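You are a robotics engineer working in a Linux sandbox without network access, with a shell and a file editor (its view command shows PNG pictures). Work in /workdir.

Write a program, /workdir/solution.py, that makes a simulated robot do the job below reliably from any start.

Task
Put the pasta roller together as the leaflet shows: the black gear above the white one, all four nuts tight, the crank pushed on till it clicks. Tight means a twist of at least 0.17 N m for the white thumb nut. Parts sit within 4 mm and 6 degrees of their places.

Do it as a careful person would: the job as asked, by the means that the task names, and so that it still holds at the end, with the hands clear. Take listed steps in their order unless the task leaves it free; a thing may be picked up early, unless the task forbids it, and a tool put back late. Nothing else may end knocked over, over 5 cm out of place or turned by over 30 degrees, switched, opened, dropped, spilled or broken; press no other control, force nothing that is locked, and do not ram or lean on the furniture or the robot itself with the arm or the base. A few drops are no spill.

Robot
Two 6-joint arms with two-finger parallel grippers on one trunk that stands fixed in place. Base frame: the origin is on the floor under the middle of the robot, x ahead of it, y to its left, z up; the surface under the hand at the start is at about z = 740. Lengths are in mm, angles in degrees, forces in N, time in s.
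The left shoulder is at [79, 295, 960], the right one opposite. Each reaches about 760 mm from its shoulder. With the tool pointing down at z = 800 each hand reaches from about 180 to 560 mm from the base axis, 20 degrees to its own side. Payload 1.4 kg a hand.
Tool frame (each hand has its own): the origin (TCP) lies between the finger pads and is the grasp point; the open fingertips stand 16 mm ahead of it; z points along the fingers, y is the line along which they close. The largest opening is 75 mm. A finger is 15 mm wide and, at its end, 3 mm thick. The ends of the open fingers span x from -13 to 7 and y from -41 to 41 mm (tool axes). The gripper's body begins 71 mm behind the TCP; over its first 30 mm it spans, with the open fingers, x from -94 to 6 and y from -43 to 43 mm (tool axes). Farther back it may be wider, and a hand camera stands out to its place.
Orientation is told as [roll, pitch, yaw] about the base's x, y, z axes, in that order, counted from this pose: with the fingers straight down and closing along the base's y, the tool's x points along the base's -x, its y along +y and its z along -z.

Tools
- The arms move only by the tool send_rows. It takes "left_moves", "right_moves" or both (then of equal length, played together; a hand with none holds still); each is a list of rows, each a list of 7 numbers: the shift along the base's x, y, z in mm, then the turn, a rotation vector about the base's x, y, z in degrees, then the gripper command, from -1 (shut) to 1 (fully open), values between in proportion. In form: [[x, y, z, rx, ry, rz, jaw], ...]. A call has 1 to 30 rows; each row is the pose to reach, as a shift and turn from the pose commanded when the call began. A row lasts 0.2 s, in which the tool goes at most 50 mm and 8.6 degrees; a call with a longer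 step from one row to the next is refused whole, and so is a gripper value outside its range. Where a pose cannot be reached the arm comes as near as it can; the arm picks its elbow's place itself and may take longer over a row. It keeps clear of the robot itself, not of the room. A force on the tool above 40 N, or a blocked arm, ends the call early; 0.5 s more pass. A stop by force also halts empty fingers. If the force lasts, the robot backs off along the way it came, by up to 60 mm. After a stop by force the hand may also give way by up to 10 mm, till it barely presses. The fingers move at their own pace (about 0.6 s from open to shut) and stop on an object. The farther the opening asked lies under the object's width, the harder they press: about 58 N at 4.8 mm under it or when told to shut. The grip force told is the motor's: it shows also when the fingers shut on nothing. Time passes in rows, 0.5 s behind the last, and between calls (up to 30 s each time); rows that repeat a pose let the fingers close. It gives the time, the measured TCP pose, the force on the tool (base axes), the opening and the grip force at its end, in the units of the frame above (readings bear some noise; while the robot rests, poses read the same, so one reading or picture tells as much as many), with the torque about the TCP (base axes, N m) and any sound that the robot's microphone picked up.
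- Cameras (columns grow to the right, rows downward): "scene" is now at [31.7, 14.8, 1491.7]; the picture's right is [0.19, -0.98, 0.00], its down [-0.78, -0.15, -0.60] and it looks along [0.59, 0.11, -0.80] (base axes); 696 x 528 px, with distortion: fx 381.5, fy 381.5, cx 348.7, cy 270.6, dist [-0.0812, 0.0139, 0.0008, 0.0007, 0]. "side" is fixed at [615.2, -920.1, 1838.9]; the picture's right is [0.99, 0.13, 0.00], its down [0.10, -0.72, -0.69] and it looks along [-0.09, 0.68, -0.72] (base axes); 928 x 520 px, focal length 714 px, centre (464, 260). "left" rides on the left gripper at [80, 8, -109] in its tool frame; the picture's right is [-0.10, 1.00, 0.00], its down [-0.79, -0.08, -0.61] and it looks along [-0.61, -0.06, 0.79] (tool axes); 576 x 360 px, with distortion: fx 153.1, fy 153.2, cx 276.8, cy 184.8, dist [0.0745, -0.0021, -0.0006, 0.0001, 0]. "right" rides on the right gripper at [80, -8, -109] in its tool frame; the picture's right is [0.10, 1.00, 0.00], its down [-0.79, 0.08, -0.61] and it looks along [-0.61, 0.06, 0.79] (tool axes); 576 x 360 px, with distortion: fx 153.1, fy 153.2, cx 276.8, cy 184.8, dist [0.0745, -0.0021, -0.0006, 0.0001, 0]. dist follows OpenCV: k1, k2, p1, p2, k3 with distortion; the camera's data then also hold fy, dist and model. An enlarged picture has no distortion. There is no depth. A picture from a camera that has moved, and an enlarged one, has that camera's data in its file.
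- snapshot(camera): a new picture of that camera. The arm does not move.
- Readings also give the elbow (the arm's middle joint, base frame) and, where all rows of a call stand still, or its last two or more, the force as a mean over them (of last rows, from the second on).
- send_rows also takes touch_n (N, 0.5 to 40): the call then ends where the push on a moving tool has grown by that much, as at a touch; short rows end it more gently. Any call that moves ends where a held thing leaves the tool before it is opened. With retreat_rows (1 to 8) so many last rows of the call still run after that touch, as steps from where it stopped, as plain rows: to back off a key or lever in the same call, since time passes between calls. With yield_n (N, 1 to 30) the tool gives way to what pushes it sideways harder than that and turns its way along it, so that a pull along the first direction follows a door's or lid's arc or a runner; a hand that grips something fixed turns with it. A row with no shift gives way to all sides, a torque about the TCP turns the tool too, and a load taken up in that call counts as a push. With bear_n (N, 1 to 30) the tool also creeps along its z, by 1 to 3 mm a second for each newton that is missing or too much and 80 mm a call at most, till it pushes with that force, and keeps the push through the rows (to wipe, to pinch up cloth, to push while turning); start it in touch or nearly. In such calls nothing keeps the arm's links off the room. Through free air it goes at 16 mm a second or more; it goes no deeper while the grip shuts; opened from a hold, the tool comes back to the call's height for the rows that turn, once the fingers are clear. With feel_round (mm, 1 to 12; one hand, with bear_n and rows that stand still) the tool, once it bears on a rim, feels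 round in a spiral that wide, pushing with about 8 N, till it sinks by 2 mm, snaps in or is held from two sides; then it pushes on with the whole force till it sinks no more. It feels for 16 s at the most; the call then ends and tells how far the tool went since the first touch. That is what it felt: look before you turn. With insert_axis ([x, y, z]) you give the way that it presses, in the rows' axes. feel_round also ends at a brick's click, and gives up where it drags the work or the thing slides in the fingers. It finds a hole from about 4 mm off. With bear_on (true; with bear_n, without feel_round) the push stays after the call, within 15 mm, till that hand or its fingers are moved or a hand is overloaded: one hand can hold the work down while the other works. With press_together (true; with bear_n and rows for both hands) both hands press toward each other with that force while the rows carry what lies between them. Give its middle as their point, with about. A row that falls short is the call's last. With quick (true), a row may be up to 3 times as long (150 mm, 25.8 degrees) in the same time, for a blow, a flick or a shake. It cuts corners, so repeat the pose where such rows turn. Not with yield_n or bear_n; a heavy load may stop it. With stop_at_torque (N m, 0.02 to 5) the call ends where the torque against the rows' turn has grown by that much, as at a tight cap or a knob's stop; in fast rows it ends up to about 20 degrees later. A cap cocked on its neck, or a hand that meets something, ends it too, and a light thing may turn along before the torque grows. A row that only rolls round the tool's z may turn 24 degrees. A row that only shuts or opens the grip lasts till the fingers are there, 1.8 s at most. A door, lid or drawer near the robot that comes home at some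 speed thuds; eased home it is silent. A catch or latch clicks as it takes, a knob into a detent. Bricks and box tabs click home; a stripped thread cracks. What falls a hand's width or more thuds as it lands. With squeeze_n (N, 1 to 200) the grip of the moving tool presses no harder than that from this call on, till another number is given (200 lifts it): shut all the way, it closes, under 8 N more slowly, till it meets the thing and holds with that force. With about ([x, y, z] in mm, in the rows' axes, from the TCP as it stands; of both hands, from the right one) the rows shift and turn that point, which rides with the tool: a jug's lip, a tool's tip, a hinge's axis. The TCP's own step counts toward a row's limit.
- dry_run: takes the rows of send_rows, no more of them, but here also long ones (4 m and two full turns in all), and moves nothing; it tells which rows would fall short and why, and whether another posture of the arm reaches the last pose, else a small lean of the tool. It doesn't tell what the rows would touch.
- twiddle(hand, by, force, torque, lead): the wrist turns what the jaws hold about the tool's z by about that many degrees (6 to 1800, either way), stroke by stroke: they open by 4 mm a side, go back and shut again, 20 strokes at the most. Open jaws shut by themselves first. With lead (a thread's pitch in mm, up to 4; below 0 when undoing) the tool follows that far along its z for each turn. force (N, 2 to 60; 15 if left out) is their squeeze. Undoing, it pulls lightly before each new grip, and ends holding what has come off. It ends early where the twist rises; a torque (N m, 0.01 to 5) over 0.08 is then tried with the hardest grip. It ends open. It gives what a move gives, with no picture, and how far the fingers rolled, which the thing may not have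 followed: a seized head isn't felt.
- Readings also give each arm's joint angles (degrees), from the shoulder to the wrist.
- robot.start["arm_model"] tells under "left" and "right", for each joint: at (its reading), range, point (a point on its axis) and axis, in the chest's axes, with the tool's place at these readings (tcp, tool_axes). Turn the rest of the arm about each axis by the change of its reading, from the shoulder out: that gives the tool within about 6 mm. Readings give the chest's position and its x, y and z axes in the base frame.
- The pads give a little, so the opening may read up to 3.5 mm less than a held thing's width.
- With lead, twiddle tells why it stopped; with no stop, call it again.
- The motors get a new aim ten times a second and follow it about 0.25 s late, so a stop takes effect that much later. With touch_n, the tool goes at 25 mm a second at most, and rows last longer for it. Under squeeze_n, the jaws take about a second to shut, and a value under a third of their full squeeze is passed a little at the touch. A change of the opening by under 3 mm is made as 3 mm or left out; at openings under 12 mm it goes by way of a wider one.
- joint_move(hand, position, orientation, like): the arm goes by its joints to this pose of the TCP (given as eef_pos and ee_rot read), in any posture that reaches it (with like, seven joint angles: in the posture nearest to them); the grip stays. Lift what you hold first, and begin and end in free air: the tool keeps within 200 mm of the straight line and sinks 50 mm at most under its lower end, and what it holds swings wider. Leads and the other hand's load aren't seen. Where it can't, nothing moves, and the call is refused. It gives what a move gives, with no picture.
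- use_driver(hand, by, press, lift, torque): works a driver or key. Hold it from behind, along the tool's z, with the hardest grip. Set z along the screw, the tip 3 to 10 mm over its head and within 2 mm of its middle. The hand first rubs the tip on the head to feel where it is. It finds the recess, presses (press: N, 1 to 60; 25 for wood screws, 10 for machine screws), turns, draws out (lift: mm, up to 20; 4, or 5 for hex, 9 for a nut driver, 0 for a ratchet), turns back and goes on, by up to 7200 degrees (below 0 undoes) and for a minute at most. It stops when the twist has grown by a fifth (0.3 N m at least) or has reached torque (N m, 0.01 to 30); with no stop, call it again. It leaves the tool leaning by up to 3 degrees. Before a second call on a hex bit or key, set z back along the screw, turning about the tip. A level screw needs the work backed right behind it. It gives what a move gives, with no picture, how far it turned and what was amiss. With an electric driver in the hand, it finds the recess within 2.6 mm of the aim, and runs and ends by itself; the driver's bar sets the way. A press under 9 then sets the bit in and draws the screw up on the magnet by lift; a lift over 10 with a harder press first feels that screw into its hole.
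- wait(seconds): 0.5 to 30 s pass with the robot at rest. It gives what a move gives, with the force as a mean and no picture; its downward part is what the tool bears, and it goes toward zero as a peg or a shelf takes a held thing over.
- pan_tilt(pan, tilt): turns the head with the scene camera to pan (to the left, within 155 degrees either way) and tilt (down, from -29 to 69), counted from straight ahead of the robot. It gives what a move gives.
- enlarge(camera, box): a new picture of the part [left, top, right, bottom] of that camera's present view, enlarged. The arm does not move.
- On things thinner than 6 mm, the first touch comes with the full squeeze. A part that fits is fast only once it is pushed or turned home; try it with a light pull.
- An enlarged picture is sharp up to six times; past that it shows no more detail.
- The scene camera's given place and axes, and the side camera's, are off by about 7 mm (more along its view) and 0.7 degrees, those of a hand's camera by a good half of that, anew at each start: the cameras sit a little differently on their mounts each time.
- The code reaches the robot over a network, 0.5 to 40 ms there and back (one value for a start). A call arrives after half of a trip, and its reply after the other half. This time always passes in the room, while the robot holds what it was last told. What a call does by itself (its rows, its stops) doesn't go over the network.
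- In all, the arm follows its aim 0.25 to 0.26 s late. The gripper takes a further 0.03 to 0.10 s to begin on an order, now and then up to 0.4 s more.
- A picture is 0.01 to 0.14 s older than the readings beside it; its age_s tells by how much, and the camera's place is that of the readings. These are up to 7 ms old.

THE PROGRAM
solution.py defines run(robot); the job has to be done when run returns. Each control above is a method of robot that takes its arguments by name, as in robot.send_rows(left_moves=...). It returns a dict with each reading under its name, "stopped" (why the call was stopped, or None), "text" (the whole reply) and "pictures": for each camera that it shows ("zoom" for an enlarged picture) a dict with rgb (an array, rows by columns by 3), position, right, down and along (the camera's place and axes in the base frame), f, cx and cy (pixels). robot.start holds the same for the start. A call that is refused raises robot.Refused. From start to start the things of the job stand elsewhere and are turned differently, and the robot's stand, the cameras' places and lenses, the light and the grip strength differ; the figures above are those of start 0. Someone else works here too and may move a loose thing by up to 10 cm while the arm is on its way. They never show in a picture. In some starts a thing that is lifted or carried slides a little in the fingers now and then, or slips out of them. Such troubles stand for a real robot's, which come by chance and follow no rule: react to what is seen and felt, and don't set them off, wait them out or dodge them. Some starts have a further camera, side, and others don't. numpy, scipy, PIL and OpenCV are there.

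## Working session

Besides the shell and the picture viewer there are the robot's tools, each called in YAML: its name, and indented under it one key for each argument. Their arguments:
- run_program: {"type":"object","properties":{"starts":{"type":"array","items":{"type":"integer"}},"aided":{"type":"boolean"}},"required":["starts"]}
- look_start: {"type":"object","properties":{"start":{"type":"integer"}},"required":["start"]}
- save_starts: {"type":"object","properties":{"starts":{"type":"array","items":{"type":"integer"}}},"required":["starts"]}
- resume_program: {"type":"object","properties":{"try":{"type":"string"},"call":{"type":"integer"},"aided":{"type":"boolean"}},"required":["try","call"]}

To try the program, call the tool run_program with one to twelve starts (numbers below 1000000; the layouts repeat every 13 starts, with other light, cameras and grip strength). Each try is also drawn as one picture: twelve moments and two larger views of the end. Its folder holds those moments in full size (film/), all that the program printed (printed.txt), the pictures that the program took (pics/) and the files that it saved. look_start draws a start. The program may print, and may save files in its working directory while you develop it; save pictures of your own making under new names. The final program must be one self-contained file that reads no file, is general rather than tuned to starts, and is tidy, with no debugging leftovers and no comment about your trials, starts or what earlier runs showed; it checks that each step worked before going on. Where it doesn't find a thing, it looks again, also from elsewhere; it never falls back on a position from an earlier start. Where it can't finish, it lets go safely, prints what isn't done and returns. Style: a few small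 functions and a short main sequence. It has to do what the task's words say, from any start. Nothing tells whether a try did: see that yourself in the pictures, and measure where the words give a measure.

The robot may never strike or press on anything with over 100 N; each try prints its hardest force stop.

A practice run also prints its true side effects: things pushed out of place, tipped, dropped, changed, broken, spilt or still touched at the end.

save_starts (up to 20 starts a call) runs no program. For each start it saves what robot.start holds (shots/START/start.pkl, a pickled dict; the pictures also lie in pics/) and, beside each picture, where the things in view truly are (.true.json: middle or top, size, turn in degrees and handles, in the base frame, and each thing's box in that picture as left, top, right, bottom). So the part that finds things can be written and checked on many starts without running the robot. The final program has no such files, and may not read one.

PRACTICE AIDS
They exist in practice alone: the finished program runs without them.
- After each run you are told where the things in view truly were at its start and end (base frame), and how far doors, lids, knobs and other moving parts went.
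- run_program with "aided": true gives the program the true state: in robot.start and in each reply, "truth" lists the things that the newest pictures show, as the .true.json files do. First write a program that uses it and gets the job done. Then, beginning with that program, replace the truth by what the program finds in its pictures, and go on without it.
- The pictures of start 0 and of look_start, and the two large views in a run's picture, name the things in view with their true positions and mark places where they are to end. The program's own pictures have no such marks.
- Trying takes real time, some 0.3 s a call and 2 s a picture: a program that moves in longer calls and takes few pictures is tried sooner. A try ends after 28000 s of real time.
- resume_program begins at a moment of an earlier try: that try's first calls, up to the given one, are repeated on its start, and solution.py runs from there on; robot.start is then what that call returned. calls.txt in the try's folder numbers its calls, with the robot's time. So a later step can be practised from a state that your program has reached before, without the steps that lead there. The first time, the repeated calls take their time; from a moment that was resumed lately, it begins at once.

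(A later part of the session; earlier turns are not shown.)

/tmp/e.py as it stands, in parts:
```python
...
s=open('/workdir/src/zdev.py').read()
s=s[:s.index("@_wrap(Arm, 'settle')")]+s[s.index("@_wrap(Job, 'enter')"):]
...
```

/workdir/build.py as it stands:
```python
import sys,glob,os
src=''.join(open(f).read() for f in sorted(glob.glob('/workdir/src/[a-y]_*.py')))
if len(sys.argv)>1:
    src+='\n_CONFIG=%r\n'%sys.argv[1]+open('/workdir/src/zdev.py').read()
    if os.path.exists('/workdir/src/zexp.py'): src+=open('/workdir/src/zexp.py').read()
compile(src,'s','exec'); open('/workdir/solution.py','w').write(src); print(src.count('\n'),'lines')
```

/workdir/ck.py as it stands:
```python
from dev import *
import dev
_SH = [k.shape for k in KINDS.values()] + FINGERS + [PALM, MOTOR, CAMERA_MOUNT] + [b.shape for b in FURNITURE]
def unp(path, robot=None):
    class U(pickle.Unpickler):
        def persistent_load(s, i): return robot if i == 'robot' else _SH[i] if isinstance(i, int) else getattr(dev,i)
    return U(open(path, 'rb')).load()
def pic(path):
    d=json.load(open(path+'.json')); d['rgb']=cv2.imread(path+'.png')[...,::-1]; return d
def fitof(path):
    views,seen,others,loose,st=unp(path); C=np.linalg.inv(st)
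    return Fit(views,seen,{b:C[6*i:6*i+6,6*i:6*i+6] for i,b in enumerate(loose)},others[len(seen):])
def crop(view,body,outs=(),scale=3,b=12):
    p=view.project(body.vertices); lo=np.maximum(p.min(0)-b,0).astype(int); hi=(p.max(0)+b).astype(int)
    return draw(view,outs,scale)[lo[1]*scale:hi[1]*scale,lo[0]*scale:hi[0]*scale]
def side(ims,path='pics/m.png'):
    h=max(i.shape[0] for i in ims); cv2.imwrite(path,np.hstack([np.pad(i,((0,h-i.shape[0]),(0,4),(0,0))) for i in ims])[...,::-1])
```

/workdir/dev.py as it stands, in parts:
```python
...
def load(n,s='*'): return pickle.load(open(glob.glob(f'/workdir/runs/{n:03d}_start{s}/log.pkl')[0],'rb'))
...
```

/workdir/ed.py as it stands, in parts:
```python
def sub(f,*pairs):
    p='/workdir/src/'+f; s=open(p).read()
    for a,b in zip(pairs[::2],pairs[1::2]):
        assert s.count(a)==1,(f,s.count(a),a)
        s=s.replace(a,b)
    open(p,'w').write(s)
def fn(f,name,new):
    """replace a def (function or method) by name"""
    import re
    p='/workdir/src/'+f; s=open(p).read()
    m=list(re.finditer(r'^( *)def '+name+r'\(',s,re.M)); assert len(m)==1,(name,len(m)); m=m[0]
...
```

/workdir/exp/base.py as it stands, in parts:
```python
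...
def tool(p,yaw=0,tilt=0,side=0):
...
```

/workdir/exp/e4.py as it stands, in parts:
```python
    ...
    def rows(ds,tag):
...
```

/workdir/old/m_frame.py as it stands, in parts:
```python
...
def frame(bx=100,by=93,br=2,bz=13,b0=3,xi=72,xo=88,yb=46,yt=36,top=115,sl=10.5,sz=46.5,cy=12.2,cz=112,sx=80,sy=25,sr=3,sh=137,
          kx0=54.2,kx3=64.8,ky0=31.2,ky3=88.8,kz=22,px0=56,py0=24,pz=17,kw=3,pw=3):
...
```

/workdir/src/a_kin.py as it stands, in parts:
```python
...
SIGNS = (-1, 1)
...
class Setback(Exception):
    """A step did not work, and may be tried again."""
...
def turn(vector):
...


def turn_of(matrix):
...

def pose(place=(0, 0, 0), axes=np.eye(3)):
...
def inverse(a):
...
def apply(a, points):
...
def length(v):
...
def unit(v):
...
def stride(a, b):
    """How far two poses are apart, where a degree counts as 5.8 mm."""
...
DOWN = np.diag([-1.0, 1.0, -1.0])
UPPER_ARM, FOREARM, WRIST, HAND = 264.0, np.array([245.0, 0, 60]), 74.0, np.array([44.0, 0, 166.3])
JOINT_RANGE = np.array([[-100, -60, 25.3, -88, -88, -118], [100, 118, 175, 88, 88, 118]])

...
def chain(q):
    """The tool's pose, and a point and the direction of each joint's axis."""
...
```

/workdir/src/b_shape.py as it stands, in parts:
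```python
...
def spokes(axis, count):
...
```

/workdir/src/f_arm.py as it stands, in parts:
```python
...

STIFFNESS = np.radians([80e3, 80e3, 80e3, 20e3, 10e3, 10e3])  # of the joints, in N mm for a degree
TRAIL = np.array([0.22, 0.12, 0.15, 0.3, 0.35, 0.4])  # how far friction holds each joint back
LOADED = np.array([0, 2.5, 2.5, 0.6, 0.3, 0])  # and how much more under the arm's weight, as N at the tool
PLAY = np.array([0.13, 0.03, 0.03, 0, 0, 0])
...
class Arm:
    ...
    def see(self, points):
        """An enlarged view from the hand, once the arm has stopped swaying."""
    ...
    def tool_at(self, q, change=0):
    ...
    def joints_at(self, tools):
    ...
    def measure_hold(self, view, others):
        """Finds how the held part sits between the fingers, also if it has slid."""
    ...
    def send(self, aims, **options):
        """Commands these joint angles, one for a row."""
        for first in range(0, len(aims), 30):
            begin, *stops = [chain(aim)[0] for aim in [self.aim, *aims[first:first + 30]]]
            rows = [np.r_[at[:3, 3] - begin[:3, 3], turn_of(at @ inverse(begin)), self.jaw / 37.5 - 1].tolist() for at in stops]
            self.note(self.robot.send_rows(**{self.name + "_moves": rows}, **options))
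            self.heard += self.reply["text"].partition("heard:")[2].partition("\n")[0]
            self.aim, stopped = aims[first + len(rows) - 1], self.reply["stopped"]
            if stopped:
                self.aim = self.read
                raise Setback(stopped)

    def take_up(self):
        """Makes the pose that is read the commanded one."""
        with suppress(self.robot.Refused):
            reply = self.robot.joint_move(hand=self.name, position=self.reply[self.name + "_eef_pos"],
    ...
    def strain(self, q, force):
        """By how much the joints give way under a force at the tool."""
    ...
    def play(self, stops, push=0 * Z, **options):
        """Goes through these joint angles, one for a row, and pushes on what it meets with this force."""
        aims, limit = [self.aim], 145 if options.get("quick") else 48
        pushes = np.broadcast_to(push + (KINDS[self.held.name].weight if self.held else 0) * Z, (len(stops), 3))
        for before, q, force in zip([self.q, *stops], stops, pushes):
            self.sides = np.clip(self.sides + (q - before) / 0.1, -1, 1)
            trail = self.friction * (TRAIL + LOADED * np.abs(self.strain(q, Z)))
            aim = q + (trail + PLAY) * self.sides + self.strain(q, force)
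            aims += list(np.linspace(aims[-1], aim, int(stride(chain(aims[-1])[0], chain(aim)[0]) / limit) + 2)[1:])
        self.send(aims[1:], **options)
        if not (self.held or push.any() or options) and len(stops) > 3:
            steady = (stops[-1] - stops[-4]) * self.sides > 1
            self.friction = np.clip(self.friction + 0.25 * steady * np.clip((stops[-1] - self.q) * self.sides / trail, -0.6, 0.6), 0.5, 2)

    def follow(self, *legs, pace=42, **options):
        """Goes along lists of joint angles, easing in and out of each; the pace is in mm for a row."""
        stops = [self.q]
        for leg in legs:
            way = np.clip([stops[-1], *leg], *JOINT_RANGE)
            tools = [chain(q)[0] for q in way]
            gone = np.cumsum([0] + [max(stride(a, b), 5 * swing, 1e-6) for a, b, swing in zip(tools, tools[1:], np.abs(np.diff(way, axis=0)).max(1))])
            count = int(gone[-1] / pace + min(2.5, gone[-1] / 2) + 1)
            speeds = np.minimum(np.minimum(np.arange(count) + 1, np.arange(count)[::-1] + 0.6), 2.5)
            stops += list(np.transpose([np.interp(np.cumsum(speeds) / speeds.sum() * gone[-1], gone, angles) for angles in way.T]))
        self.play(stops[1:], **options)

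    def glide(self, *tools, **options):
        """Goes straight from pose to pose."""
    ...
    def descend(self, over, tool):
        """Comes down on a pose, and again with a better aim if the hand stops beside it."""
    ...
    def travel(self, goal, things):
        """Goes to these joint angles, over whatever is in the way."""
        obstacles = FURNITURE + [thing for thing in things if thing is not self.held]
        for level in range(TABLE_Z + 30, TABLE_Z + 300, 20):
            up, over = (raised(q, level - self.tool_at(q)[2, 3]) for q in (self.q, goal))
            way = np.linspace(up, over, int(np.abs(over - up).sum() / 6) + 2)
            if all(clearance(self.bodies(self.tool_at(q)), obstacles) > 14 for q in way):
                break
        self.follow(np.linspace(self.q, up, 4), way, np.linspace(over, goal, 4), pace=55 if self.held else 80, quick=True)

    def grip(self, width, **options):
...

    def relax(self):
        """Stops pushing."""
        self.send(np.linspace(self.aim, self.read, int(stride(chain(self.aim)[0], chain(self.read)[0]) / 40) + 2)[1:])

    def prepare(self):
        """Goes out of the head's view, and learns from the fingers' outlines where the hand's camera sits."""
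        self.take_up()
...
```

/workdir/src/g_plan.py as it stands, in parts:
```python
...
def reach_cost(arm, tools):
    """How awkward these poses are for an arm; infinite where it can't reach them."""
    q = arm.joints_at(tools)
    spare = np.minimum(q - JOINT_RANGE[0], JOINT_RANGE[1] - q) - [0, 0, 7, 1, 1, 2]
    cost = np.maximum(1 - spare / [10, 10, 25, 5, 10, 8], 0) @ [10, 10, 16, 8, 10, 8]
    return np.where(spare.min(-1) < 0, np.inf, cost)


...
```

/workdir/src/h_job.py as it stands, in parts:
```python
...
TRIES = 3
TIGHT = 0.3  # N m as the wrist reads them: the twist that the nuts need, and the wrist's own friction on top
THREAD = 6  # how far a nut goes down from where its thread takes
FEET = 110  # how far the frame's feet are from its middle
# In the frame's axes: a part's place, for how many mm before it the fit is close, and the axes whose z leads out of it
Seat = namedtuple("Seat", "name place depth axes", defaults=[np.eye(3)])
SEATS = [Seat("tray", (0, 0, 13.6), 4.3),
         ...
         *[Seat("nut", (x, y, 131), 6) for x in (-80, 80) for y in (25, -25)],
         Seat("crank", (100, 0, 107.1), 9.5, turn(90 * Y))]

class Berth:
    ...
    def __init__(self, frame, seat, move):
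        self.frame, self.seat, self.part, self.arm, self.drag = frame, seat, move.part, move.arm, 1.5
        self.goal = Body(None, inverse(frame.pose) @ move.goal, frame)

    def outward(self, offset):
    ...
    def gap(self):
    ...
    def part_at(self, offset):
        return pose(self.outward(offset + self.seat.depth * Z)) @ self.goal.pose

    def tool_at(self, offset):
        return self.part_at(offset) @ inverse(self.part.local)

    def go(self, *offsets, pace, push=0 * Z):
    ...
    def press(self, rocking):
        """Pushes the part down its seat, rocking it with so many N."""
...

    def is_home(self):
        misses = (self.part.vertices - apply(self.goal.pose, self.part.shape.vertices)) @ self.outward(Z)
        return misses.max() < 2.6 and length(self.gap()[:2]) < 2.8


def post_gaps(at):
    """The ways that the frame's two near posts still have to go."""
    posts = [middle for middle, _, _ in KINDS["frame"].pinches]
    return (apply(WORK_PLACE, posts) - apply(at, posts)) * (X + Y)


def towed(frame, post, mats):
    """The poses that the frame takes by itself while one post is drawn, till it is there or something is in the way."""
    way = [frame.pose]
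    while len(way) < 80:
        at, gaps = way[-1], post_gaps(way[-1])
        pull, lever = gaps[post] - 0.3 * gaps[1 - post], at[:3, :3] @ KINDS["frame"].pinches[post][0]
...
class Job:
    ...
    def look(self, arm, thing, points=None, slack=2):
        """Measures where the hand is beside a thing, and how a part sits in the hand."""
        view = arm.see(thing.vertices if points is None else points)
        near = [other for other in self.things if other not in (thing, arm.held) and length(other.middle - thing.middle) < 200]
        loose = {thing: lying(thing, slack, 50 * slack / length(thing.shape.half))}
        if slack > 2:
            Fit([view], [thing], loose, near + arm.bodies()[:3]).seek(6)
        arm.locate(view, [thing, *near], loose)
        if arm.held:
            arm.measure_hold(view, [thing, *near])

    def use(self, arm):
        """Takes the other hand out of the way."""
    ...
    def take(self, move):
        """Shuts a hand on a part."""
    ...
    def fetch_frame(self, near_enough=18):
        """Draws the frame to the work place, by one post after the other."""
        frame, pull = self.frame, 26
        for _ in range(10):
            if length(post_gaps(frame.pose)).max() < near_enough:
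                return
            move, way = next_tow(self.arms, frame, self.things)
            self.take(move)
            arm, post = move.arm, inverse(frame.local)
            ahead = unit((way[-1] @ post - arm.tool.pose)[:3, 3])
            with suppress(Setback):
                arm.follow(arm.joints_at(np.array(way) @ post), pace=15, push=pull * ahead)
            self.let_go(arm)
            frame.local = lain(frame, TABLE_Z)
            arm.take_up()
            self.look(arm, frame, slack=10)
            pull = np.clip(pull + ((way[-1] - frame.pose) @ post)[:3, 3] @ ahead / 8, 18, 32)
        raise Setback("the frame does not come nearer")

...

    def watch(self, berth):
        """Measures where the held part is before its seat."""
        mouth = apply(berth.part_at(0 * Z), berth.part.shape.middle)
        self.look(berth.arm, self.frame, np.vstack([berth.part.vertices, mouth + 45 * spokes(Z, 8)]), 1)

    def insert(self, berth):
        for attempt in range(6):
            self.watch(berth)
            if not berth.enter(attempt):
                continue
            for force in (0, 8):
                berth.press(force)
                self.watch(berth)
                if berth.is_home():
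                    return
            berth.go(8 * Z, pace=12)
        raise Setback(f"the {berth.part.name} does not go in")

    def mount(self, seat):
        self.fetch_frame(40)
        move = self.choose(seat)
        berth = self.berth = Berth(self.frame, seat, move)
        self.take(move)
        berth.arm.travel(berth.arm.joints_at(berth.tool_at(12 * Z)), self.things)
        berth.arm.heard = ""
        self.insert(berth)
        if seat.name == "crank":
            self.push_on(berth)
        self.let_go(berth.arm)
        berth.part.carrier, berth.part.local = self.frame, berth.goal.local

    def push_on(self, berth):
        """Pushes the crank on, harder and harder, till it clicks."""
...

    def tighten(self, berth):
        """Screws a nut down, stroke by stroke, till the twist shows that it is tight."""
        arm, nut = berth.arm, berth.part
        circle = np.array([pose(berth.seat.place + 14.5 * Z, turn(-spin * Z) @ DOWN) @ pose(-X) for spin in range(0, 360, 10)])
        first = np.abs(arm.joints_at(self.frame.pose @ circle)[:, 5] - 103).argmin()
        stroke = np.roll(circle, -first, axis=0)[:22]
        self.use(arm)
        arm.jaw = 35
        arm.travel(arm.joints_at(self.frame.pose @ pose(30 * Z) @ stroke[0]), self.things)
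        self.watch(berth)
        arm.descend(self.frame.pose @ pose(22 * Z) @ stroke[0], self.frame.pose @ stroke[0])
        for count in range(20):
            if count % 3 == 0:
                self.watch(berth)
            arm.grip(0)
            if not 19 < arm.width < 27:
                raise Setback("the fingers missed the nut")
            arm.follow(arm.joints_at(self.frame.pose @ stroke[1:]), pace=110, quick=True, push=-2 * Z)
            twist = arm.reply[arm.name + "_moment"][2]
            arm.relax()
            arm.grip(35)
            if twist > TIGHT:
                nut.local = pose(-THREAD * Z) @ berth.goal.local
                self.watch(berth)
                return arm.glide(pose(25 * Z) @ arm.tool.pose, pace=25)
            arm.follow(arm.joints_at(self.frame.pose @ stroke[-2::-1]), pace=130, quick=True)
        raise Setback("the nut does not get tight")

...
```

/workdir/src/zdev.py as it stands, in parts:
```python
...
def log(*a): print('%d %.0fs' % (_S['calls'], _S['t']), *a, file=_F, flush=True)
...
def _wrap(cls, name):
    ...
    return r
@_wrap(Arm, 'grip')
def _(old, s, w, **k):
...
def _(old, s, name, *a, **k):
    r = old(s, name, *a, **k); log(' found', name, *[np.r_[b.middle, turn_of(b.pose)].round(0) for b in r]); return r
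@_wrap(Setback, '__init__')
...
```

View /workdir/pics/m.png

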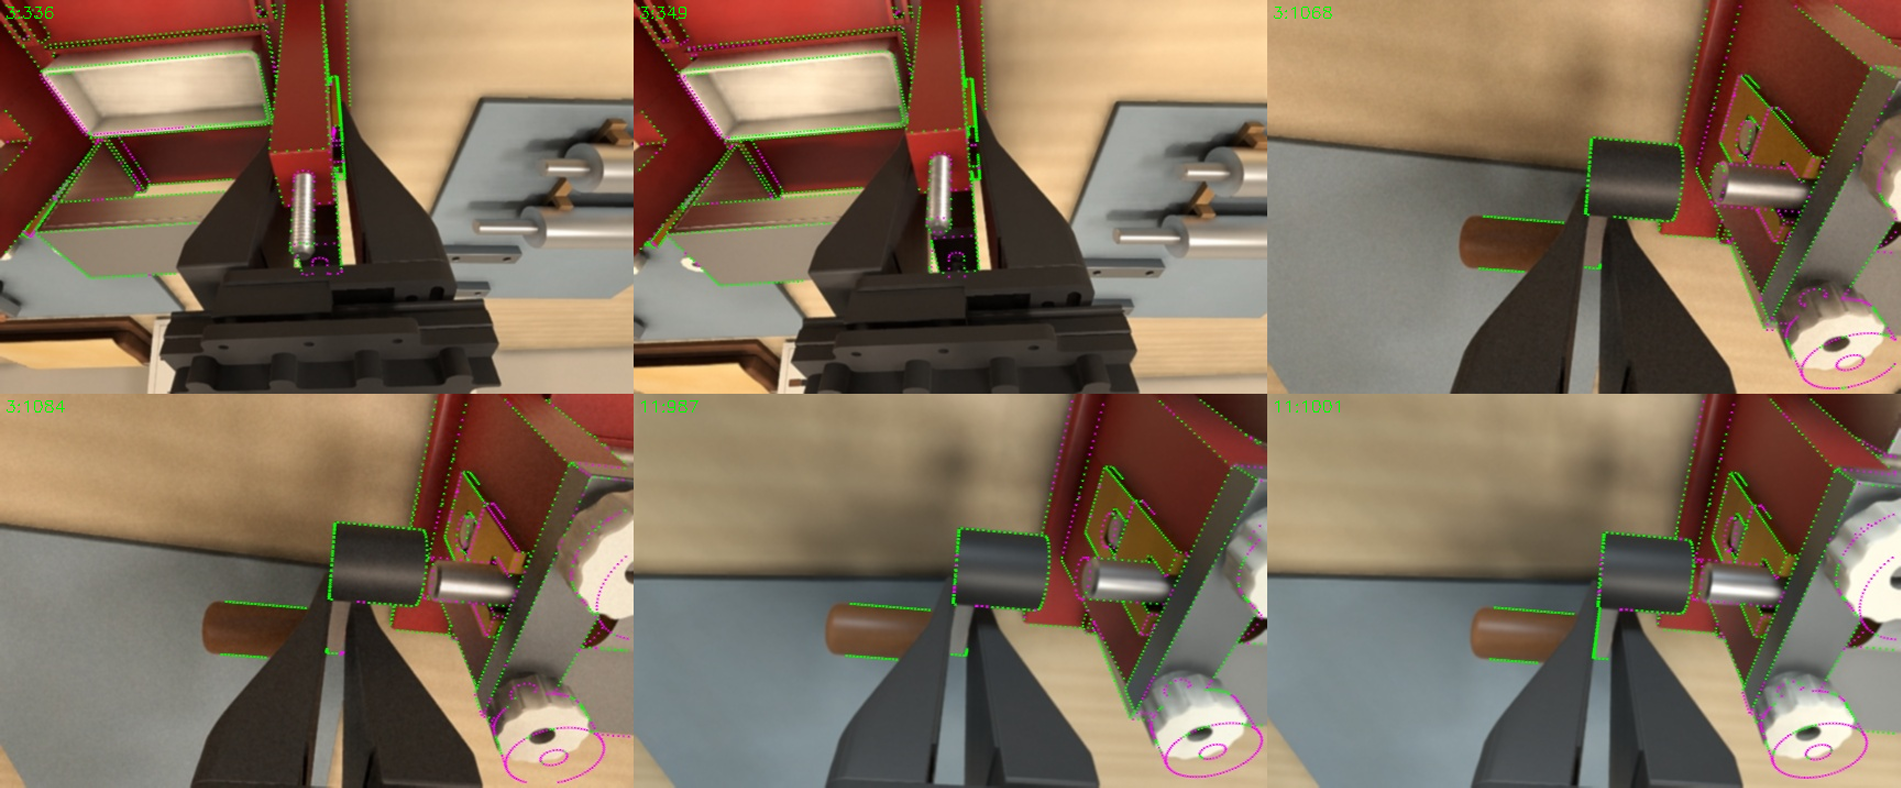

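```bash
cd /workdir && ./lg 15 3 334 337 'TEXT' | cut -c1-140; ./lg 15 7 600 670 | grep "fit left frame" | cut -c1-130
python - <<'E'
from ed import *
sub('f_arm.py','80e3, 20e3, 10e3','80e3, 10e3, 10e3','2.5, 2.5, 0.6, 0.3','2.5, 2.5, 0.3, 0.3',
'''            if stopped:
                self.aim = self.read
                raise Setback(stopped)
''','''            if stopped:
                self.aim = self.read
                raise Setback(stopped)
            if "out of reach" in self.reply["text"]:
                self.take_up()
                raise Setback("a pose was out of reach")
''',
"aim = q + (trail + PLAY) * self.sides + self.strain(q, force)","aim = np.clip(q + (trail + PLAY) * self.sides + self.strain(q, force), *JOINT_RANGE)",
"def follow(self, *legs, pace=42, **options):","def follow(self, *legs, pace=42, ease=2.5, **options):",
"easing in and out of each; the pace is in mm for a row.","at a pace in mm for a row, easing in and out of each over so many rows.",
"min(2.5, gone[-1] / 2)","min(ease, gone[-1] / 2, np.sqrt(gone[-1]))","np.arange(count)[::-1] + 0.6), 2.5)","np.arange(count)[::-1] + 0.6), ease)",
"pace=55 if self.held else 80, quick=True)","pace=60 if self.held else 80, ease=4.5, quick=True)")
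fn('f_arm.py','relax','''
    def relax(self):
        """Stops pushing."""
        count = int(stride(chain(self.aim)[0], chain(self.read)[0]) / 22) + 1
        self.send([self.read + (self.aim - self.read) * (k / count) ** 2 for k in reversed(range(count))])
''')
sub('a_kin.py',"[[-100, -60, 25.3, -88, -88, -118], [100, 118, 175, 88, 88, 118]]","[[-100, -60, 25.3, -87, -87, -117], [100, 117, 174, 87, 87, 117]]")
sub('g_plan.py',"- [0, 0, 7, 1, 1, 2]","- [0, 0, 7, 1, 1, 1]")
E
python - <<'E'
from ck import *
for m in pickle.load(open('runs/015_start3/mov.pkl','rb')):
    if m[0]=='left' and len(m[2])==30 and m[6]=='feed table':
        job,_=unp('runs/015_start3/ck4.pkl'); a=job.arms[0]
        for q in m[2][[0,3,6,9,12,15,18,20,21,22,23,24,26,29]]: print(q.round(0),a.tool_at(q)[:3,3].round(0))
E
```

```text
334 515s go l 9 [345 165 813] err [-1.1 0.1 0.1] w 22.9 F [0 0 6] M -0.02
334 515s GAP [-0.08 -1.1 -68.89] [-0.13 0.04 0.02]
336 516s fit left frame f303 score 0.67/0.68 [-0.85 0.32 -0.57 -0.09 0 -0.07] [0.03 -0.96 -0 -0 -0 -0.13]
336 516s fit left block f303 score 0.59/0.59 [0.02 -0.05 -0.06 -0.09 -0.2 -0.16]
336 516s fit left block f303 score 0.73/0.73 [-0.18 -4.23 6.39 -0.81 0.37 -0.03]
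336 516s GAP [-0.63 -3.73 -61.85] [-0.94 0.49 0.19]
337 519s go l 12 [347 164 806] err [-3.3 0.2 6.6] w 22.9 F [-2 6 12] M 0.04
337 519s GAP [1.49 -4.68 -62.4] [-0.99 -0.07 -0.18]
600 925s fit left frame f366 score 0.72/0.67 [0.15 -0.03 -0.11 -0.06 0.03 -0.03] [-0.15 0.05 -0 0 -0 -0.06]
606 932s fit left frame f387 score 0.75/0.68 [-0.65 0.25 0.24 0.33 0.02 -0.09] [0.51 0.17 0 -0 0 -0.24]
609 935s fit left frame f366 score 0.72/0.63 [-0.17 -0.01 -0.01 0.02 0.04 -0.03] [0.19 -0.04 -0 -0 0 -0.07]
626 963s fit left frame f368 score 0.69/0.57 [0.16 -0.04 0.18 0.03 0.23 -0.06] [-0.1 -0.03 0 -0 0 -0.1]
643 991s fit left frame f368 score 0.72/0.57 [0.54 0.04 0.56 -0.16 -0.03 0.12] [-0.34 0.03 0 0 -0 0.22]
660 1019s fit left frame f366 score 0.71/0.59 [0.52 0.14 0.42 -0.21 -0.12 0.11] [-0.32 0.1 0 0 -0 0.19]
[   3.   72.   34.   53.   14. -103.] [670. 410. 826.]
[   3.   63.   34.   62.   14. -103.] [653. 410. 903.]
[  5.  61.  37.  64.  13. -94.] [627. 424. 904.]
[  8.  57.  44.  69.  12. -70.] [566. 449. 892.]
[ 12.  53.  51.  73.  10. -48.] [504. 459. 887.]
[ 16.  49.  59.  77.   9. -25.] [447. 458. 887.]
[20. 45. 66. 81.  7. -2.] [397. 448. 893.]
[22. 42. 70. 84.  6. 13.] [369. 439. 899.]
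[24. 41. 73. 85.  6. 20.] [356. 434. 902.]
[25. 40. 75. 87.  5. 28.] [345. 430. 905.]
[26. 39. 76. 88.  5. 33.] [337. 427. 907.]
[26. 39. 77. 88.  5. 35.] [335. 426. 908.]
[26. 41. 81. 82.  5. 35.] [336. 425. 873.]
[26. 46. 86. 72.  5. 35.] [331. 422. 819.]
```

```bash
cd /workdir && ls runs/015_start2/film | tail -5; python - <<'E'
import cv2,numpy as np
a=cv2.imread('runs/015_start2/film.png')[600:]; b=cv2.imread('runs/015_start3/film.png')[600:]
cv2.imwrite('pics/m.png',np.vstack([a,b]))
E
```

```text
07_871s.png
08_1080s.png
09_1272s.png
10_1577s.png
11_1854s.png
```

View /workdir/pics/m.png

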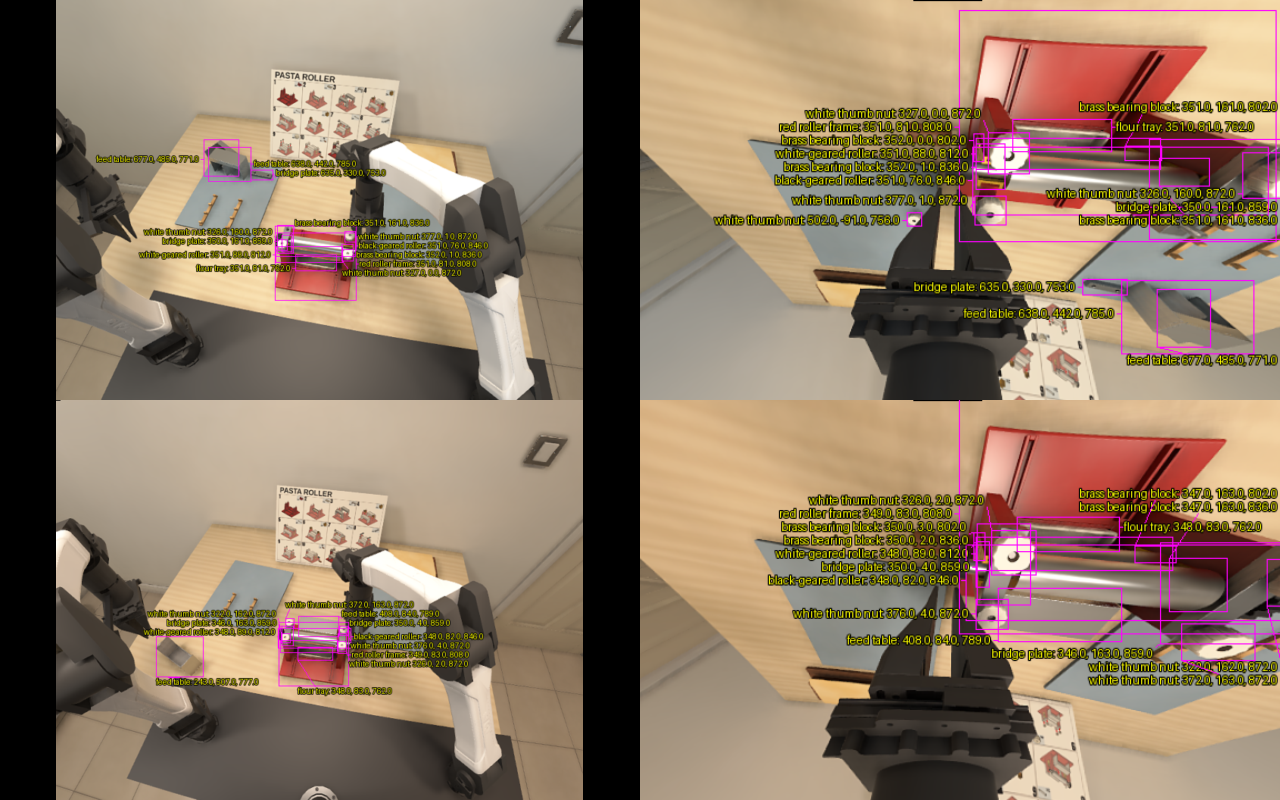

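```bash
cd /workdir && python - <<'E'
from ed import *
sub('h_job.py','''# In the frame's axes: a part's place, for how many mm before it the fit is close, and the axes whose z leads out of it
Seat = namedtuple("Seat", "name place depth axes", defaults=[np.eye(3)])''',
'''# In the frame's axes: a part's place, for how many mm before it the fit is close, after how many of them the part has
# surely entered, and the axes whose z leads out of it
Seat = namedtuple("Seat", "name place depth sunk axes", defaults=[2.5, np.eye(3)])''',
'Seat("crank", (100, 0, 107.1), 9.5, turn(90 * Y))','Seat("crank", (94.5, 0, 107.1), 15, 6, turn(90 * Y))',
'''        self.frame, self.seat, self.part, self.arm, self.drag = frame, seat, move.part, move.arm, 1.5
''','''        self.frame, self.seat, self.part, self.arm = frame, seat, move.part, move.arm
        self.trim, self.lean, self.drag = 0 * Z, 0 * Z, 1.0
''',
'''        return pose(self.outward(offset + self.seat.depth * Z)) @ self.goal.pose
''','''        at = self.goal.pose
        return pose(at[:3, 3] + self.outward(offset + self.seat.depth * Z), turn(self.outward(self.lean)) @ at[:3, :3])
''',
"return self.part_at(offset) @ inverse(self.part.local)","return self.part_at(offset + self.trim) @ inverse(self.part.local)",
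"frame, pull = self.frame, 26","frame, pull = self.frame, 14",
"push=pull * ahead)","push=pull * ahead + 4 * Z)",
"@ ahead / 8, 18, 32)","@ ahead / 12, 8, 19)",
'''        berth.arm.heard = ""
''','')
fn('h_job.py','enter','''
    def hover(self, offset):
        """Brings the part before the seat, and learns by how much the arm has to aim beside it."""
        for _ in range(3):
            self.go(offset + 5 * Z, offset, pace=6)
            miss = (offset - self.gap()) * (X + Y)
            self.trim = np.clip(self.trim + 0.6 * miss, -4, 4)
            if length(miss) < 1.8:
                return

    def slide_in(self, attempt):
        """Sets the part on the rim of its seat and slides it across; tells whether it has dropped in."""
        if self.gap()[2] > 3 or length(self.gap()[:2]) > 3.5:
            self.hover(5 * Z)
            self.go(-3 * Z, pace=4)
        for sweep in range(5):
            aside, height = self.gap() * (X + Y), self.gap()[2]
            if height < -self.seat.sunk or sweep == 4 or length(aside) > 6:
                return height < -self.seat.sunk and length(aside) < 3.5
            across = unit(0.2 * attempt * spokes(Z, 4)[sweep] - aside)
            self.go(aside + (length(aside) + 1.5) * across - 2 * Z, pace=1.5, push=self.drag * across - 4 * Z)
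            self.drag = np.clip(self.drag + 0.15 * (1.5 - self.gap() @ across), 0, 5)

    def toe_in(self, attempt):
        """Dips a corner of a flat part into its seat, slides it into the seat's corner, and levels it."""
        corner = (X + Y) * SIGNS[attempt % 2]
        self.lean = np.cross(Z, corner) * [4, 2.5, 0]
        self.hover(7 * Z - 3 * corner)
        self.go(-Z - 3 * corner, pace=4)
        self.go(-Z + 2 * corner, pace=2, push=2.5 * corner - 2 * Z)
        self.lean = 0 * Z
        self.go(corner - self.seat.depth * Z, pace=6, push=1.5 * corner - 4 * Z)
        return self.gap()[2] < -self.seat.sunk
''')
fn('h_job.py','is_home','''
    def is_home(self):
        """Whether the part is so far in that it will settle in its place."""
        return self.gap()[2] + self.seat.depth < 1.5 + self.seat.depth / 9 and length(self.gap()[:2]) < 3.5

    def snap_on(self):
        """Pushes the part on, harder and harder, till it is heard to click."""
        arm = self.arm
        for force in (10, 14, 17, 20, 23):
            if "snap" in arm.heard:
                break
            with suppress(Setback):
                arm.play([arm.joints_at(self.tool_at(self.gap() * Z - 2 * Z))] * 2, self.outward(-force * Z))
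        if "snap" not in arm.heard:
            raise Setback(f"the {self.part.name} does not click")
''')
fn('h_job.py','push_on','')
fn('h_job.py','watch','''
    def watch(self, berth):
        """Measures where the hand is before a seat, and where the part is as long as it shows well."""
        mouth = apply(berth.part_at(0 * Z), berth.part.shape.middle)
        view = self.look(berth.arm, self.frame, np.vstack([berth.part.vertices, mouth + 45 * spokes(Z, 8)]), 1)
        if berth.arm.held and berth.gap()[2] > -8 and berth.part.name != "tray":
            berth.arm.measure_hold(view, self.things)
''')
fn('h_job.py','insert','''
    def insert(self, berth):
        enter = berth.toe_in if berth.part.name == "tray" else berth.slide_in
        for attempt in range(6):
            self.watch(berth)
            if enter(attempt):
                for rocking in (0, 6):
                    berth.press(rocking)
                    if not berth.is_home():
                        self.watch(berth)
                    if berth.is_home():
                        return
            if berth.gap()[2] < -berth.seat.sunk:
                berth.go(berth.gap() * (X + Y) + 10 * Z, pace=12)
        raise Setback(f"the {berth.part.name} does not go in")
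''')
sub('h_job.py','''        if arm.held:
            arm.measure_hold(view, [thing, *near])
''','''        return view
''','self.push_on(berth)','berth.snap_on()',
'''        self.take(move)
        berth.arm.travel(''','''        self.take(move)
        if seat.name == "tray":  # the frame will hide it
            move.arm.glide(pose(20 * Z) @ move.arm.tool.pose, pace=12)
            move.arm.measure_hold(move.arm.see(move.part.vertices), self.things)
        berth.arm.travel(''',
"berth.tool_at(12 * Z)","berth.tool_at(14 * Z)",
"TIGHT = 0.3 ","TIGHT = 0.32 ")
fn('h_job.py','tighten','''
    def tighten(self, berth):
        """Screws a nut down, stroke by stroke, till it takes the twist."""
        arm, nut = berth.arm, berth.part
        circle = np.array([pose(berth.seat.place + 14.5 * Z, turn(-spin * Z) @ DOWN) @ pose(-X) for spin in range(0, 360, 10)])
        first = np.abs(arm.joints_at(self.frame.pose @ circle)[:, 5] - 109).argmin()
        stroke = np.roll(circle, -first, axis=0)[:22]
        self.use(arm)
        arm.jaw = 35
        arm.travel(arm.joints_at(self.frame.pose @ pose(32 * Z) @ stroke[0]), self.things)
        self.watch(berth)
        arm.descend(self.frame.pose @ pose(22 * Z) @ stroke[0], self.frame.pose @ stroke[0])
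        if not any(arm.twist(self.frame.pose @ stroke) > TIGHT for _ in range(18)):
            raise Setback("the nut does not get tight")
        nut.local = pose(-THREAD * Z) @ berth.goal.local
        arm.glide(pose(25 * Z) @ arm.tool.pose, pace=25, squeeze_n=200)
''')
sub('f_arm.py','''    def relax(self):''','''    def twist(self, stroke):
        """Grips a nut, turns it along these poses and lets go; tells how hard it resisted, in N m."""
        way, resistance = self.joints_at(stroke), 0
        self.follow(way[np.abs(way[:, 5] - self.q[5]).argmin()::-1], pace=135, quick=True)
        self.grip(0, squeeze_n=45)
        if not 19 < self.width < 27:
            raise Setback("the fingers missed the nut")
        with suppress(Setback):
            self.follow(way[1:], pace=135, quick=True, push=-2 * Z, stop_at_torque=0.25)
        if self.reply["stopped"] or self.reply[self.name + "_moment"][2] > 0.2:
            self.grip(0)
            with suppress(Setback):
                self.send([self.read - np.eye(6)[5] * 4] * 2)
            resistance = self.reply[self.name + "_moment"][2]
            self.relax()
        self.grip(35)
        return resistance

    def relax(self):''')
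sub('zdev.py',"@_wrap(Arm, 'grip')","""@_wrap(Arm, 'twist')
def _(old, s, *a):
    r = old(s, *a)
    if r: log('TWIST', r)
    return r
@_wrap(Bench, 'candidate')
def _(old, s, *a):
    r = old(s, *a); r[1].sc = r[0]; return r
def park(job):
    for a in job.arms: a.travel(a.rest, job.things)
    job.robot.wait(seconds=2); job.bench.view(job.frame.middle, 180)
@_wrap(Arm, 'grip')""","np.r_[b.middle, turn_of(b.pose)].round(0)","np.r_[b.middle, turn_of(b.pose), 100 * b.sc].round(0)")
E
sed -i 's/SETBACK|heard/SETBACK|TWIST|heard/' sm
python build.py '{"fits":1,"skip":1,"steps":{"2":[0,1,2,3,4,11,12,"park"],"3":[0,1,2,3,4,12,15,"park"],"7":[0,1,2,5,6,7,8,9,10,17,"park"],"11":[0,1,2,5,6,7,8,9,10,17,"park"]}}'
```

```text
1556 lines
```

run_program:
  starts: [2,3,7,11]

```text
start 2: the program ran to its end; ended at 246 s after 129 calls; force stops 0; side effects: pr table0 is still touched; picture: runs/016_start2/film.png
truly, at the start (base frame, mm): red roller frame middle [535.0, 105.0, 808.0], turned -68.0 degrees; white-geared roller middle [425.0, 419.0, 770.0], turned -2.0 degrees; feed table middle [573.0, 468.0, 785.0], turned -92.0 degrees; bridge plate middle [568.0, 333.0, 753.0], turned -2.0 degrees; black-geared roller middle [495.0, 407.0, 770.0], turned -2.0 degrees; feed table middle [661.0, 465.0, 785.0], turned -92.0 degrees; bridge plate middle [648.0, 330.0, 753.0], turned -2.0 degrees; brass bearing block middle [435.0, -91.0, 765.0], turned -90.0 degrees; brass bearing block middle [435.0, -157.0, 765.0], turned -90.0 degrees; brass bearing block middle [435.0, -223.0, 765.0], turned -90.0 degrees; brass bearing block middle [435.0, -289.0, 765.0], turned -90.0 degrees; flour tray middle [595.0, -130.0, 758.0], turned -90.0 degrees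; white thumb nut middle [502.0, -91.0, 756.0], turned 90.0 degrees; white thumb nut middle [502.0, -157.0, 756.0], turned 90.0 degrees; white thumb nut middle [502.0, -223.0, 756.0], turned 90.0 degrees; white thumb nut middle [502.0, -289.0, 756.0], turned 90.0 degrees
truly, at the end (base frame, mm): red roller frame middle [340.0, 83.0, 808.0], turned -88.0 degrees; white-geared roller middle [425.0, 419.0, 770.0], turned -2.0 degrees; feed table middle [400.0, 91.0, 814.0], turned -87.0 degrees; bridge plate middle [568.0, 333.0, 753.0], turned -2.0 degrees; black-geared roller middle [495.0, 407.0, 770.0], turned -2.0 degrees; feed table middle [661.0, 465.0, 785.0], turned -92.0 degrees; bridge plate middle [648.0, 330.0, 753.0], turned -2.0 degrees; brass bearing block middle [435.0, -91.0, 765.0], turned -90.0 degrees; brass bearing block middle [435.0, -157.0, 765.0], turned -90.0 degrees; brass bearing block middle [435.0, -223.0, 765.0], turned -90.0 degrees; brass bearing block middle [435.0, -289.0, 765.0], turned -90.0 degrees; flour tray middle [339.0, 84.0, 762.0], turned 92.0 degrees; white thumb nut middle [502.0, -91.0, 756.0], turned 90.0 degrees; white thumb nut middle [502.0, -157.0, 756.0], turned 90.0 degrees; white thumb nut middle [502.0, -223.0, 756.0], turned 90.0 degrees; white thumb nut middle [502.0, -289.0, 756.0], turned 90.0 degrees
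^^^^^^^^^^^^^^^^^^^^^^^^^^^^^^^^^^^^^^^^^^^
  File "solution.py", line 557, in __init__
    self.trace()
    ~~~~~~~~~~^^
  File "solution.py", line 561, in trace
    if view.shows(apply(body.pose, body.shape.skin)).any()]
       ^^^^^^^^^^
AttributeError: 'NoneType' object has no attribute 'shows'

start 3: the program ran to its end; ended at 267 s after 145 calls; force stops 0; side effects: pr table0 is still touched; picture: runs/016_start3/film.png
truly, at the start (base frame, mm): red roller frame middle [562.0, 82.0, 808.0], turned -90.0 degrees; white-geared roller middle [432.0, 403.0, 770.0], turned -6.0 degrees; feed table middle [582.0, 442.0, 785.0], turned -96.0 degrees; bridge plate middle [569.0, 308.0, 753.0], turned -6.0 degrees; black-geared roller middle [500.0, 386.0, 770.0], turned -6.0 degrees; feed table middle [670.0, 433.0, 785.0], turned -96.0 degrees; bridge plate middle [648.0, 300.0, 753.0], turned -6.0 degrees; brass bearing block middle [444.0, -71.0, 765.0], turned -90.0 degrees; brass bearing block middle [443.0, -137.0, 765.0], turned -90.0 degrees; brass bearing block middle [443.0, -203.0, 765.0], turned -90.0 degrees; brass bearing block middle [442.0, -269.0, 765.0], turned -90.0 degrees; flour tray middle [603.0, -111.0, 758.0], turned -90.0 degrees; white thumb nut middle [511.0, -72.0, 756.0], turned 90.0 degrees; white thumb nut middle [510.0, -138.0, 756.0], turned 90.0 degrees; white thumb nut middle [510.0, -204.0, 756.0], turned 90.0 degrees; white thumb nut middle [509.0, -270.0, 756.0], turned 90.0 degrees
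truly, at the end (base frame, mm): red roller frame middle [340.0, 84.0, 808.0], turned -84.0 degrees; white-geared roller middle [432.0, 403.0, 770.0], turned -6.0 degrees; feed table middle [395.0, 90.0, 808.0], turned 96.0 degrees; bridge plate middle [569.0, 308.0, 753.0], turned -6.0 degrees; black-geared roller middle [500.0, 386.0, 770.0], turned -6.0 degrees; feed table middle [670.0, 433.0, 785.0], turned -96.0 degrees; bridge plate middle [648.0, 300.0, 753.0], turned -6.0 degrees; brass bearing block middle [444.0, -72.0, 765.0], turned -91.0 degrees; brass bearing block middle [443.0, -138.0, 765.0], turned -91.0 degrees; brass bearing block middle [442.0, -204.0, 765.0], turned -91.0 degrees; brass bearing block middle [441.0, -270.0, 765.0], turned -91.0 degrees; flour tray middle [341.0, 83.0, 762.0], turned 96.0 degrees; white thumb nut middle [511.0, -73.0, 756.0], turned 89.0 degrees; white thumb nut middle [510.0, -139.0, 756.0], turned 89.0 degrees; white thumb nut middle [509.0, -205.0, 756.0], turned 89.0 degrees; white thumb nut middle [508.0, -271.0, 756.0], turned 89.0 degrees
^^^^^^^^^^^^^^^^^^^^^^^^^^^^^^^^^^^^^^^^^^^
  File "solution.py", line 557, in __init__
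    self.trace()
    ~~~~~~~~~~^^
  File "solution.py", line 561, in trace
    if view.shows(apply(body.pose, body.shape.skin)).any()]
       ^^^^^^^^^^
AttributeError: 'NoneType' object has no attribute 'shows'

start 7: the program ran to its end; ended at 227 s after 115 calls; force stops 0; side effects: pr block0 is still touched; picture: runs/016_start7/film.png
truly, at the start (base frame, mm): red roller frame middle [556.0, 130.0, 808.0], turned -86.0 degrees; white-geared roller middle [429.0, 400.0, 770.0], turned 6.0 degrees; feed table middle [568.0, 471.0, 785.0], turned -84.0 degrees; bridge plate middle [583.0, 336.0, 753.0], turned 6.0 degrees; black-geared roller middle [499.0, 399.0, 770.0], turned 6.0 degrees; feed table middle [655.0, 480.0, 785.0], turned -84.0 degrees; bridge plate middle [662.0, 345.0, 753.0], turned 6.0 degrees; brass bearing block middle [426.0, -97.0, 765.0], turned -88.0 degrees; brass bearing block middle [428.0, -163.0, 765.0], turned -88.0 degrees; brass bearing block middle [431.0, -229.0, 765.0], turned -88.0 degrees; brass bearing block middle [433.0, -295.0, 765.0], turned -88.0 degrees; flour tray middle [587.0, -130.0, 758.0], turned -88.0 degrees; white thumb nut middle [493.0, -94.0, 756.0], turned 92.0 degrees; white thumb nut middle [495.0, -160.0, 756.0], turned 92.0 degrees; white thumb nut middle [498.0, -226.0, 756.0], turned 92.0 degrees; white thumb nut middle [500.0, -292.0, 756.0], turned 92.0 degrees
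truly, at the end (base frame, mm): red roller frame middle [341.0, 83.0, 808.0], turned -93.0 degrees; white-geared roller middle [429.0, 400.0, 770.0], turned 6.0 degrees; feed table middle [568.0, 471.0, 785.0], turned -84.0 degrees; bridge plate middle [583.0, 336.0, 753.0], turned 6.0 degrees; black-geared roller middle [499.0, 399.0, 770.0], turned 6.0 degrees; feed table middle [655.0, 480.0, 785.0], turned -84.0 degrees; bridge plate middle [662.0, 345.0, 753.0], turned 6.0 degrees; brass bearing block middle [344.0, 164.0, 882.0], turned -93.0 degrees; brass bearing block middle [428.0, -163.0, 765.0], turned -88.0 degrees; brass bearing block middle [431.0, -229.0, 765.0], turned -88.0 degrees; brass bearing block middle [433.0, -295.0, 765.0], turned -88.0 degrees; flour tray middle [341.0, 83.0, 765.0], turned 86.0 degrees; white thumb nut middle [493.0, -94.0, 756.0], turned 92.0 degrees; white thumb nut middle [495.0, -160.0, 756.0], turned 92.0 degrees; white thumb nut middle [498.0, -226.0, 756.0], turned 92.0 degrees; white thumb nut middle [500.0, -292.0, 756.0], turned 92.0 degrees
^^^^^^^^^^^^^^^^^^^^^^^^^^^^^^^^^^^^^^^^^^^
  File "solution.py", line 557, in __init__
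    self.trace()
    ~~~~~~~~~~^^
  File "solution.py", line 561, in trace
    if view.shows(apply(body.pose, body.shape.skin)).any()]
       ^^^^^^^^^^
AttributeError: 'NoneType' object has no attribute 'shows'

start 11: the program ran to its end; ended at 224 s after 118 calls; force stops 0; side effects: pr block0 is still touched; picture: runs/016_start11/film.png
truly, at the start (base frame, mm): red roller frame middle [519.0, 156.0, 808.0], turned -90.0 degrees; white-geared roller middle [429.0, 435.0, 770.0], turned -1.0 degrees; feed table middle [575.0, 488.0, 785.0], turned -91.0 degrees; bridge plate middle [574.0, 353.0, 753.0], turned -1.0 degrees; black-geared roller middle [499.0, 425.0, 770.0], turned -1.0 degrees; feed table middle [663.0, 487.0, 785.0], turned -91.0 degrees; bridge plate middle [654.0, 352.0, 753.0], turned -1.0 degrees; brass bearing block middle [438.0, -87.0, 765.0], turned -89.0 degrees; brass bearing block middle [439.0, -153.0, 765.0], turned -89.0 degrees; brass bearing block middle [441.0, -219.0, 765.0], turned -89.0 degrees; brass bearing block middle [442.0, -285.0, 765.0], turned -89.0 degrees; flour tray middle [598.0, -122.0, 758.0], turned -89.0 degrees; white thumb nut middle [504.0, -85.0, 756.0], turned 91.0 degrees; white thumb nut middle [506.0, -151.0, 756.0], turned 91.0 degrees; white thumb nut middle [508.0, -217.0, 756.0], turned 91.0 degrees; white thumb nut middle [509.0, -283.0, 756.0], turned 91.0 degrees
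truly, at the end (base frame, mm): red roller frame middle [336.0, 78.0, 808.0], turned -91.0 degrees; white-geared roller middle [429.0, 435.0, 770.0], turned -1.0 degrees; feed table middle [575.0, 488.0, 785.0], turned -91.0 degrees; bridge plate middle [574.0, 353.0, 753.0], turned -1.0 degrees; black-geared roller middle [499.0, 425.0, 770.0], turned -1.0 degrees; feed table middle [663.0, 487.0, 785.0], turned -91.0 degrees; bridge plate middle [654.0, 352.0, 753.0], turned -1.0 degrees; brass bearing block middle [338.0, 158.0, 882.0], turned 89.0 degrees; brass bearing block middle [439.0, -153.0, 765.0], turned -89.0 degrees; brass bearing block middle [441.0, -219.0, 765.0], turned -89.0 degrees; brass bearing block middle [442.0, -285.0, 765.0], turned -89.0 degrees; flour tray middle [337.0, 77.0, 762.0], turned 89.0 degrees; white thumb nut middle [504.0, -85.0, 756.0], turned 91.0 degrees; white thumb nut middle [506.0, -151.0, 756.0], turned 91.0 degrees; white thumb nut middle [508.0, -217.0, 756.0], turned 91.0 degrees; white thumb nut middle [509.0, -283.0, 756.0], turned 91.0 degrees
^^^^^^^^^^^^^^^^^^^^^^^^^^^^^^^^^^^^^^^^^^^
  File "solution.py", line 557, in __init__
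    self.trace()
    ~~~~~~~~~~^^
  File "solution.py", line 561, in trace
    if view.shows(apply(body.pose, body.shape.skin)).any()]
       ^^^^^^^^^^
AttributeError: 'NoneType' object has no attribute 'shows'
```

```bash
cd /workdir; ./sm 16; for s in 2 3 7 11; do grep STEP runs/016_start$s/log.txt | awk '{printf "%s:%s(%s) ", $4,$1,$2}'; echo; done
```

```text
== 2
[3@120] AttributeError: 'NoneType' object has no attribute 'shows'
== 3
[3@134] AttributeError: 'NoneType' object has no attribute 'shows'
== 7
[5@105] AttributeError: 'NoneType' object has no attribute 'shows'
== 11
[5@109] AttributeError: 'NoneType' object has no attribute 'shows'
0:10(11s) 1:33(52s) 2:86(145s) 3:120(224s) 
0:10(10s) 1:33(51s) 2:84(139s) 3:134(241s) 
0:10(10s) 1:33(51s) 2:71(115s) 5:105(204s) 
0:10(10s) 1:33(51s) 2:71(112s) 5:109(204s) 
```

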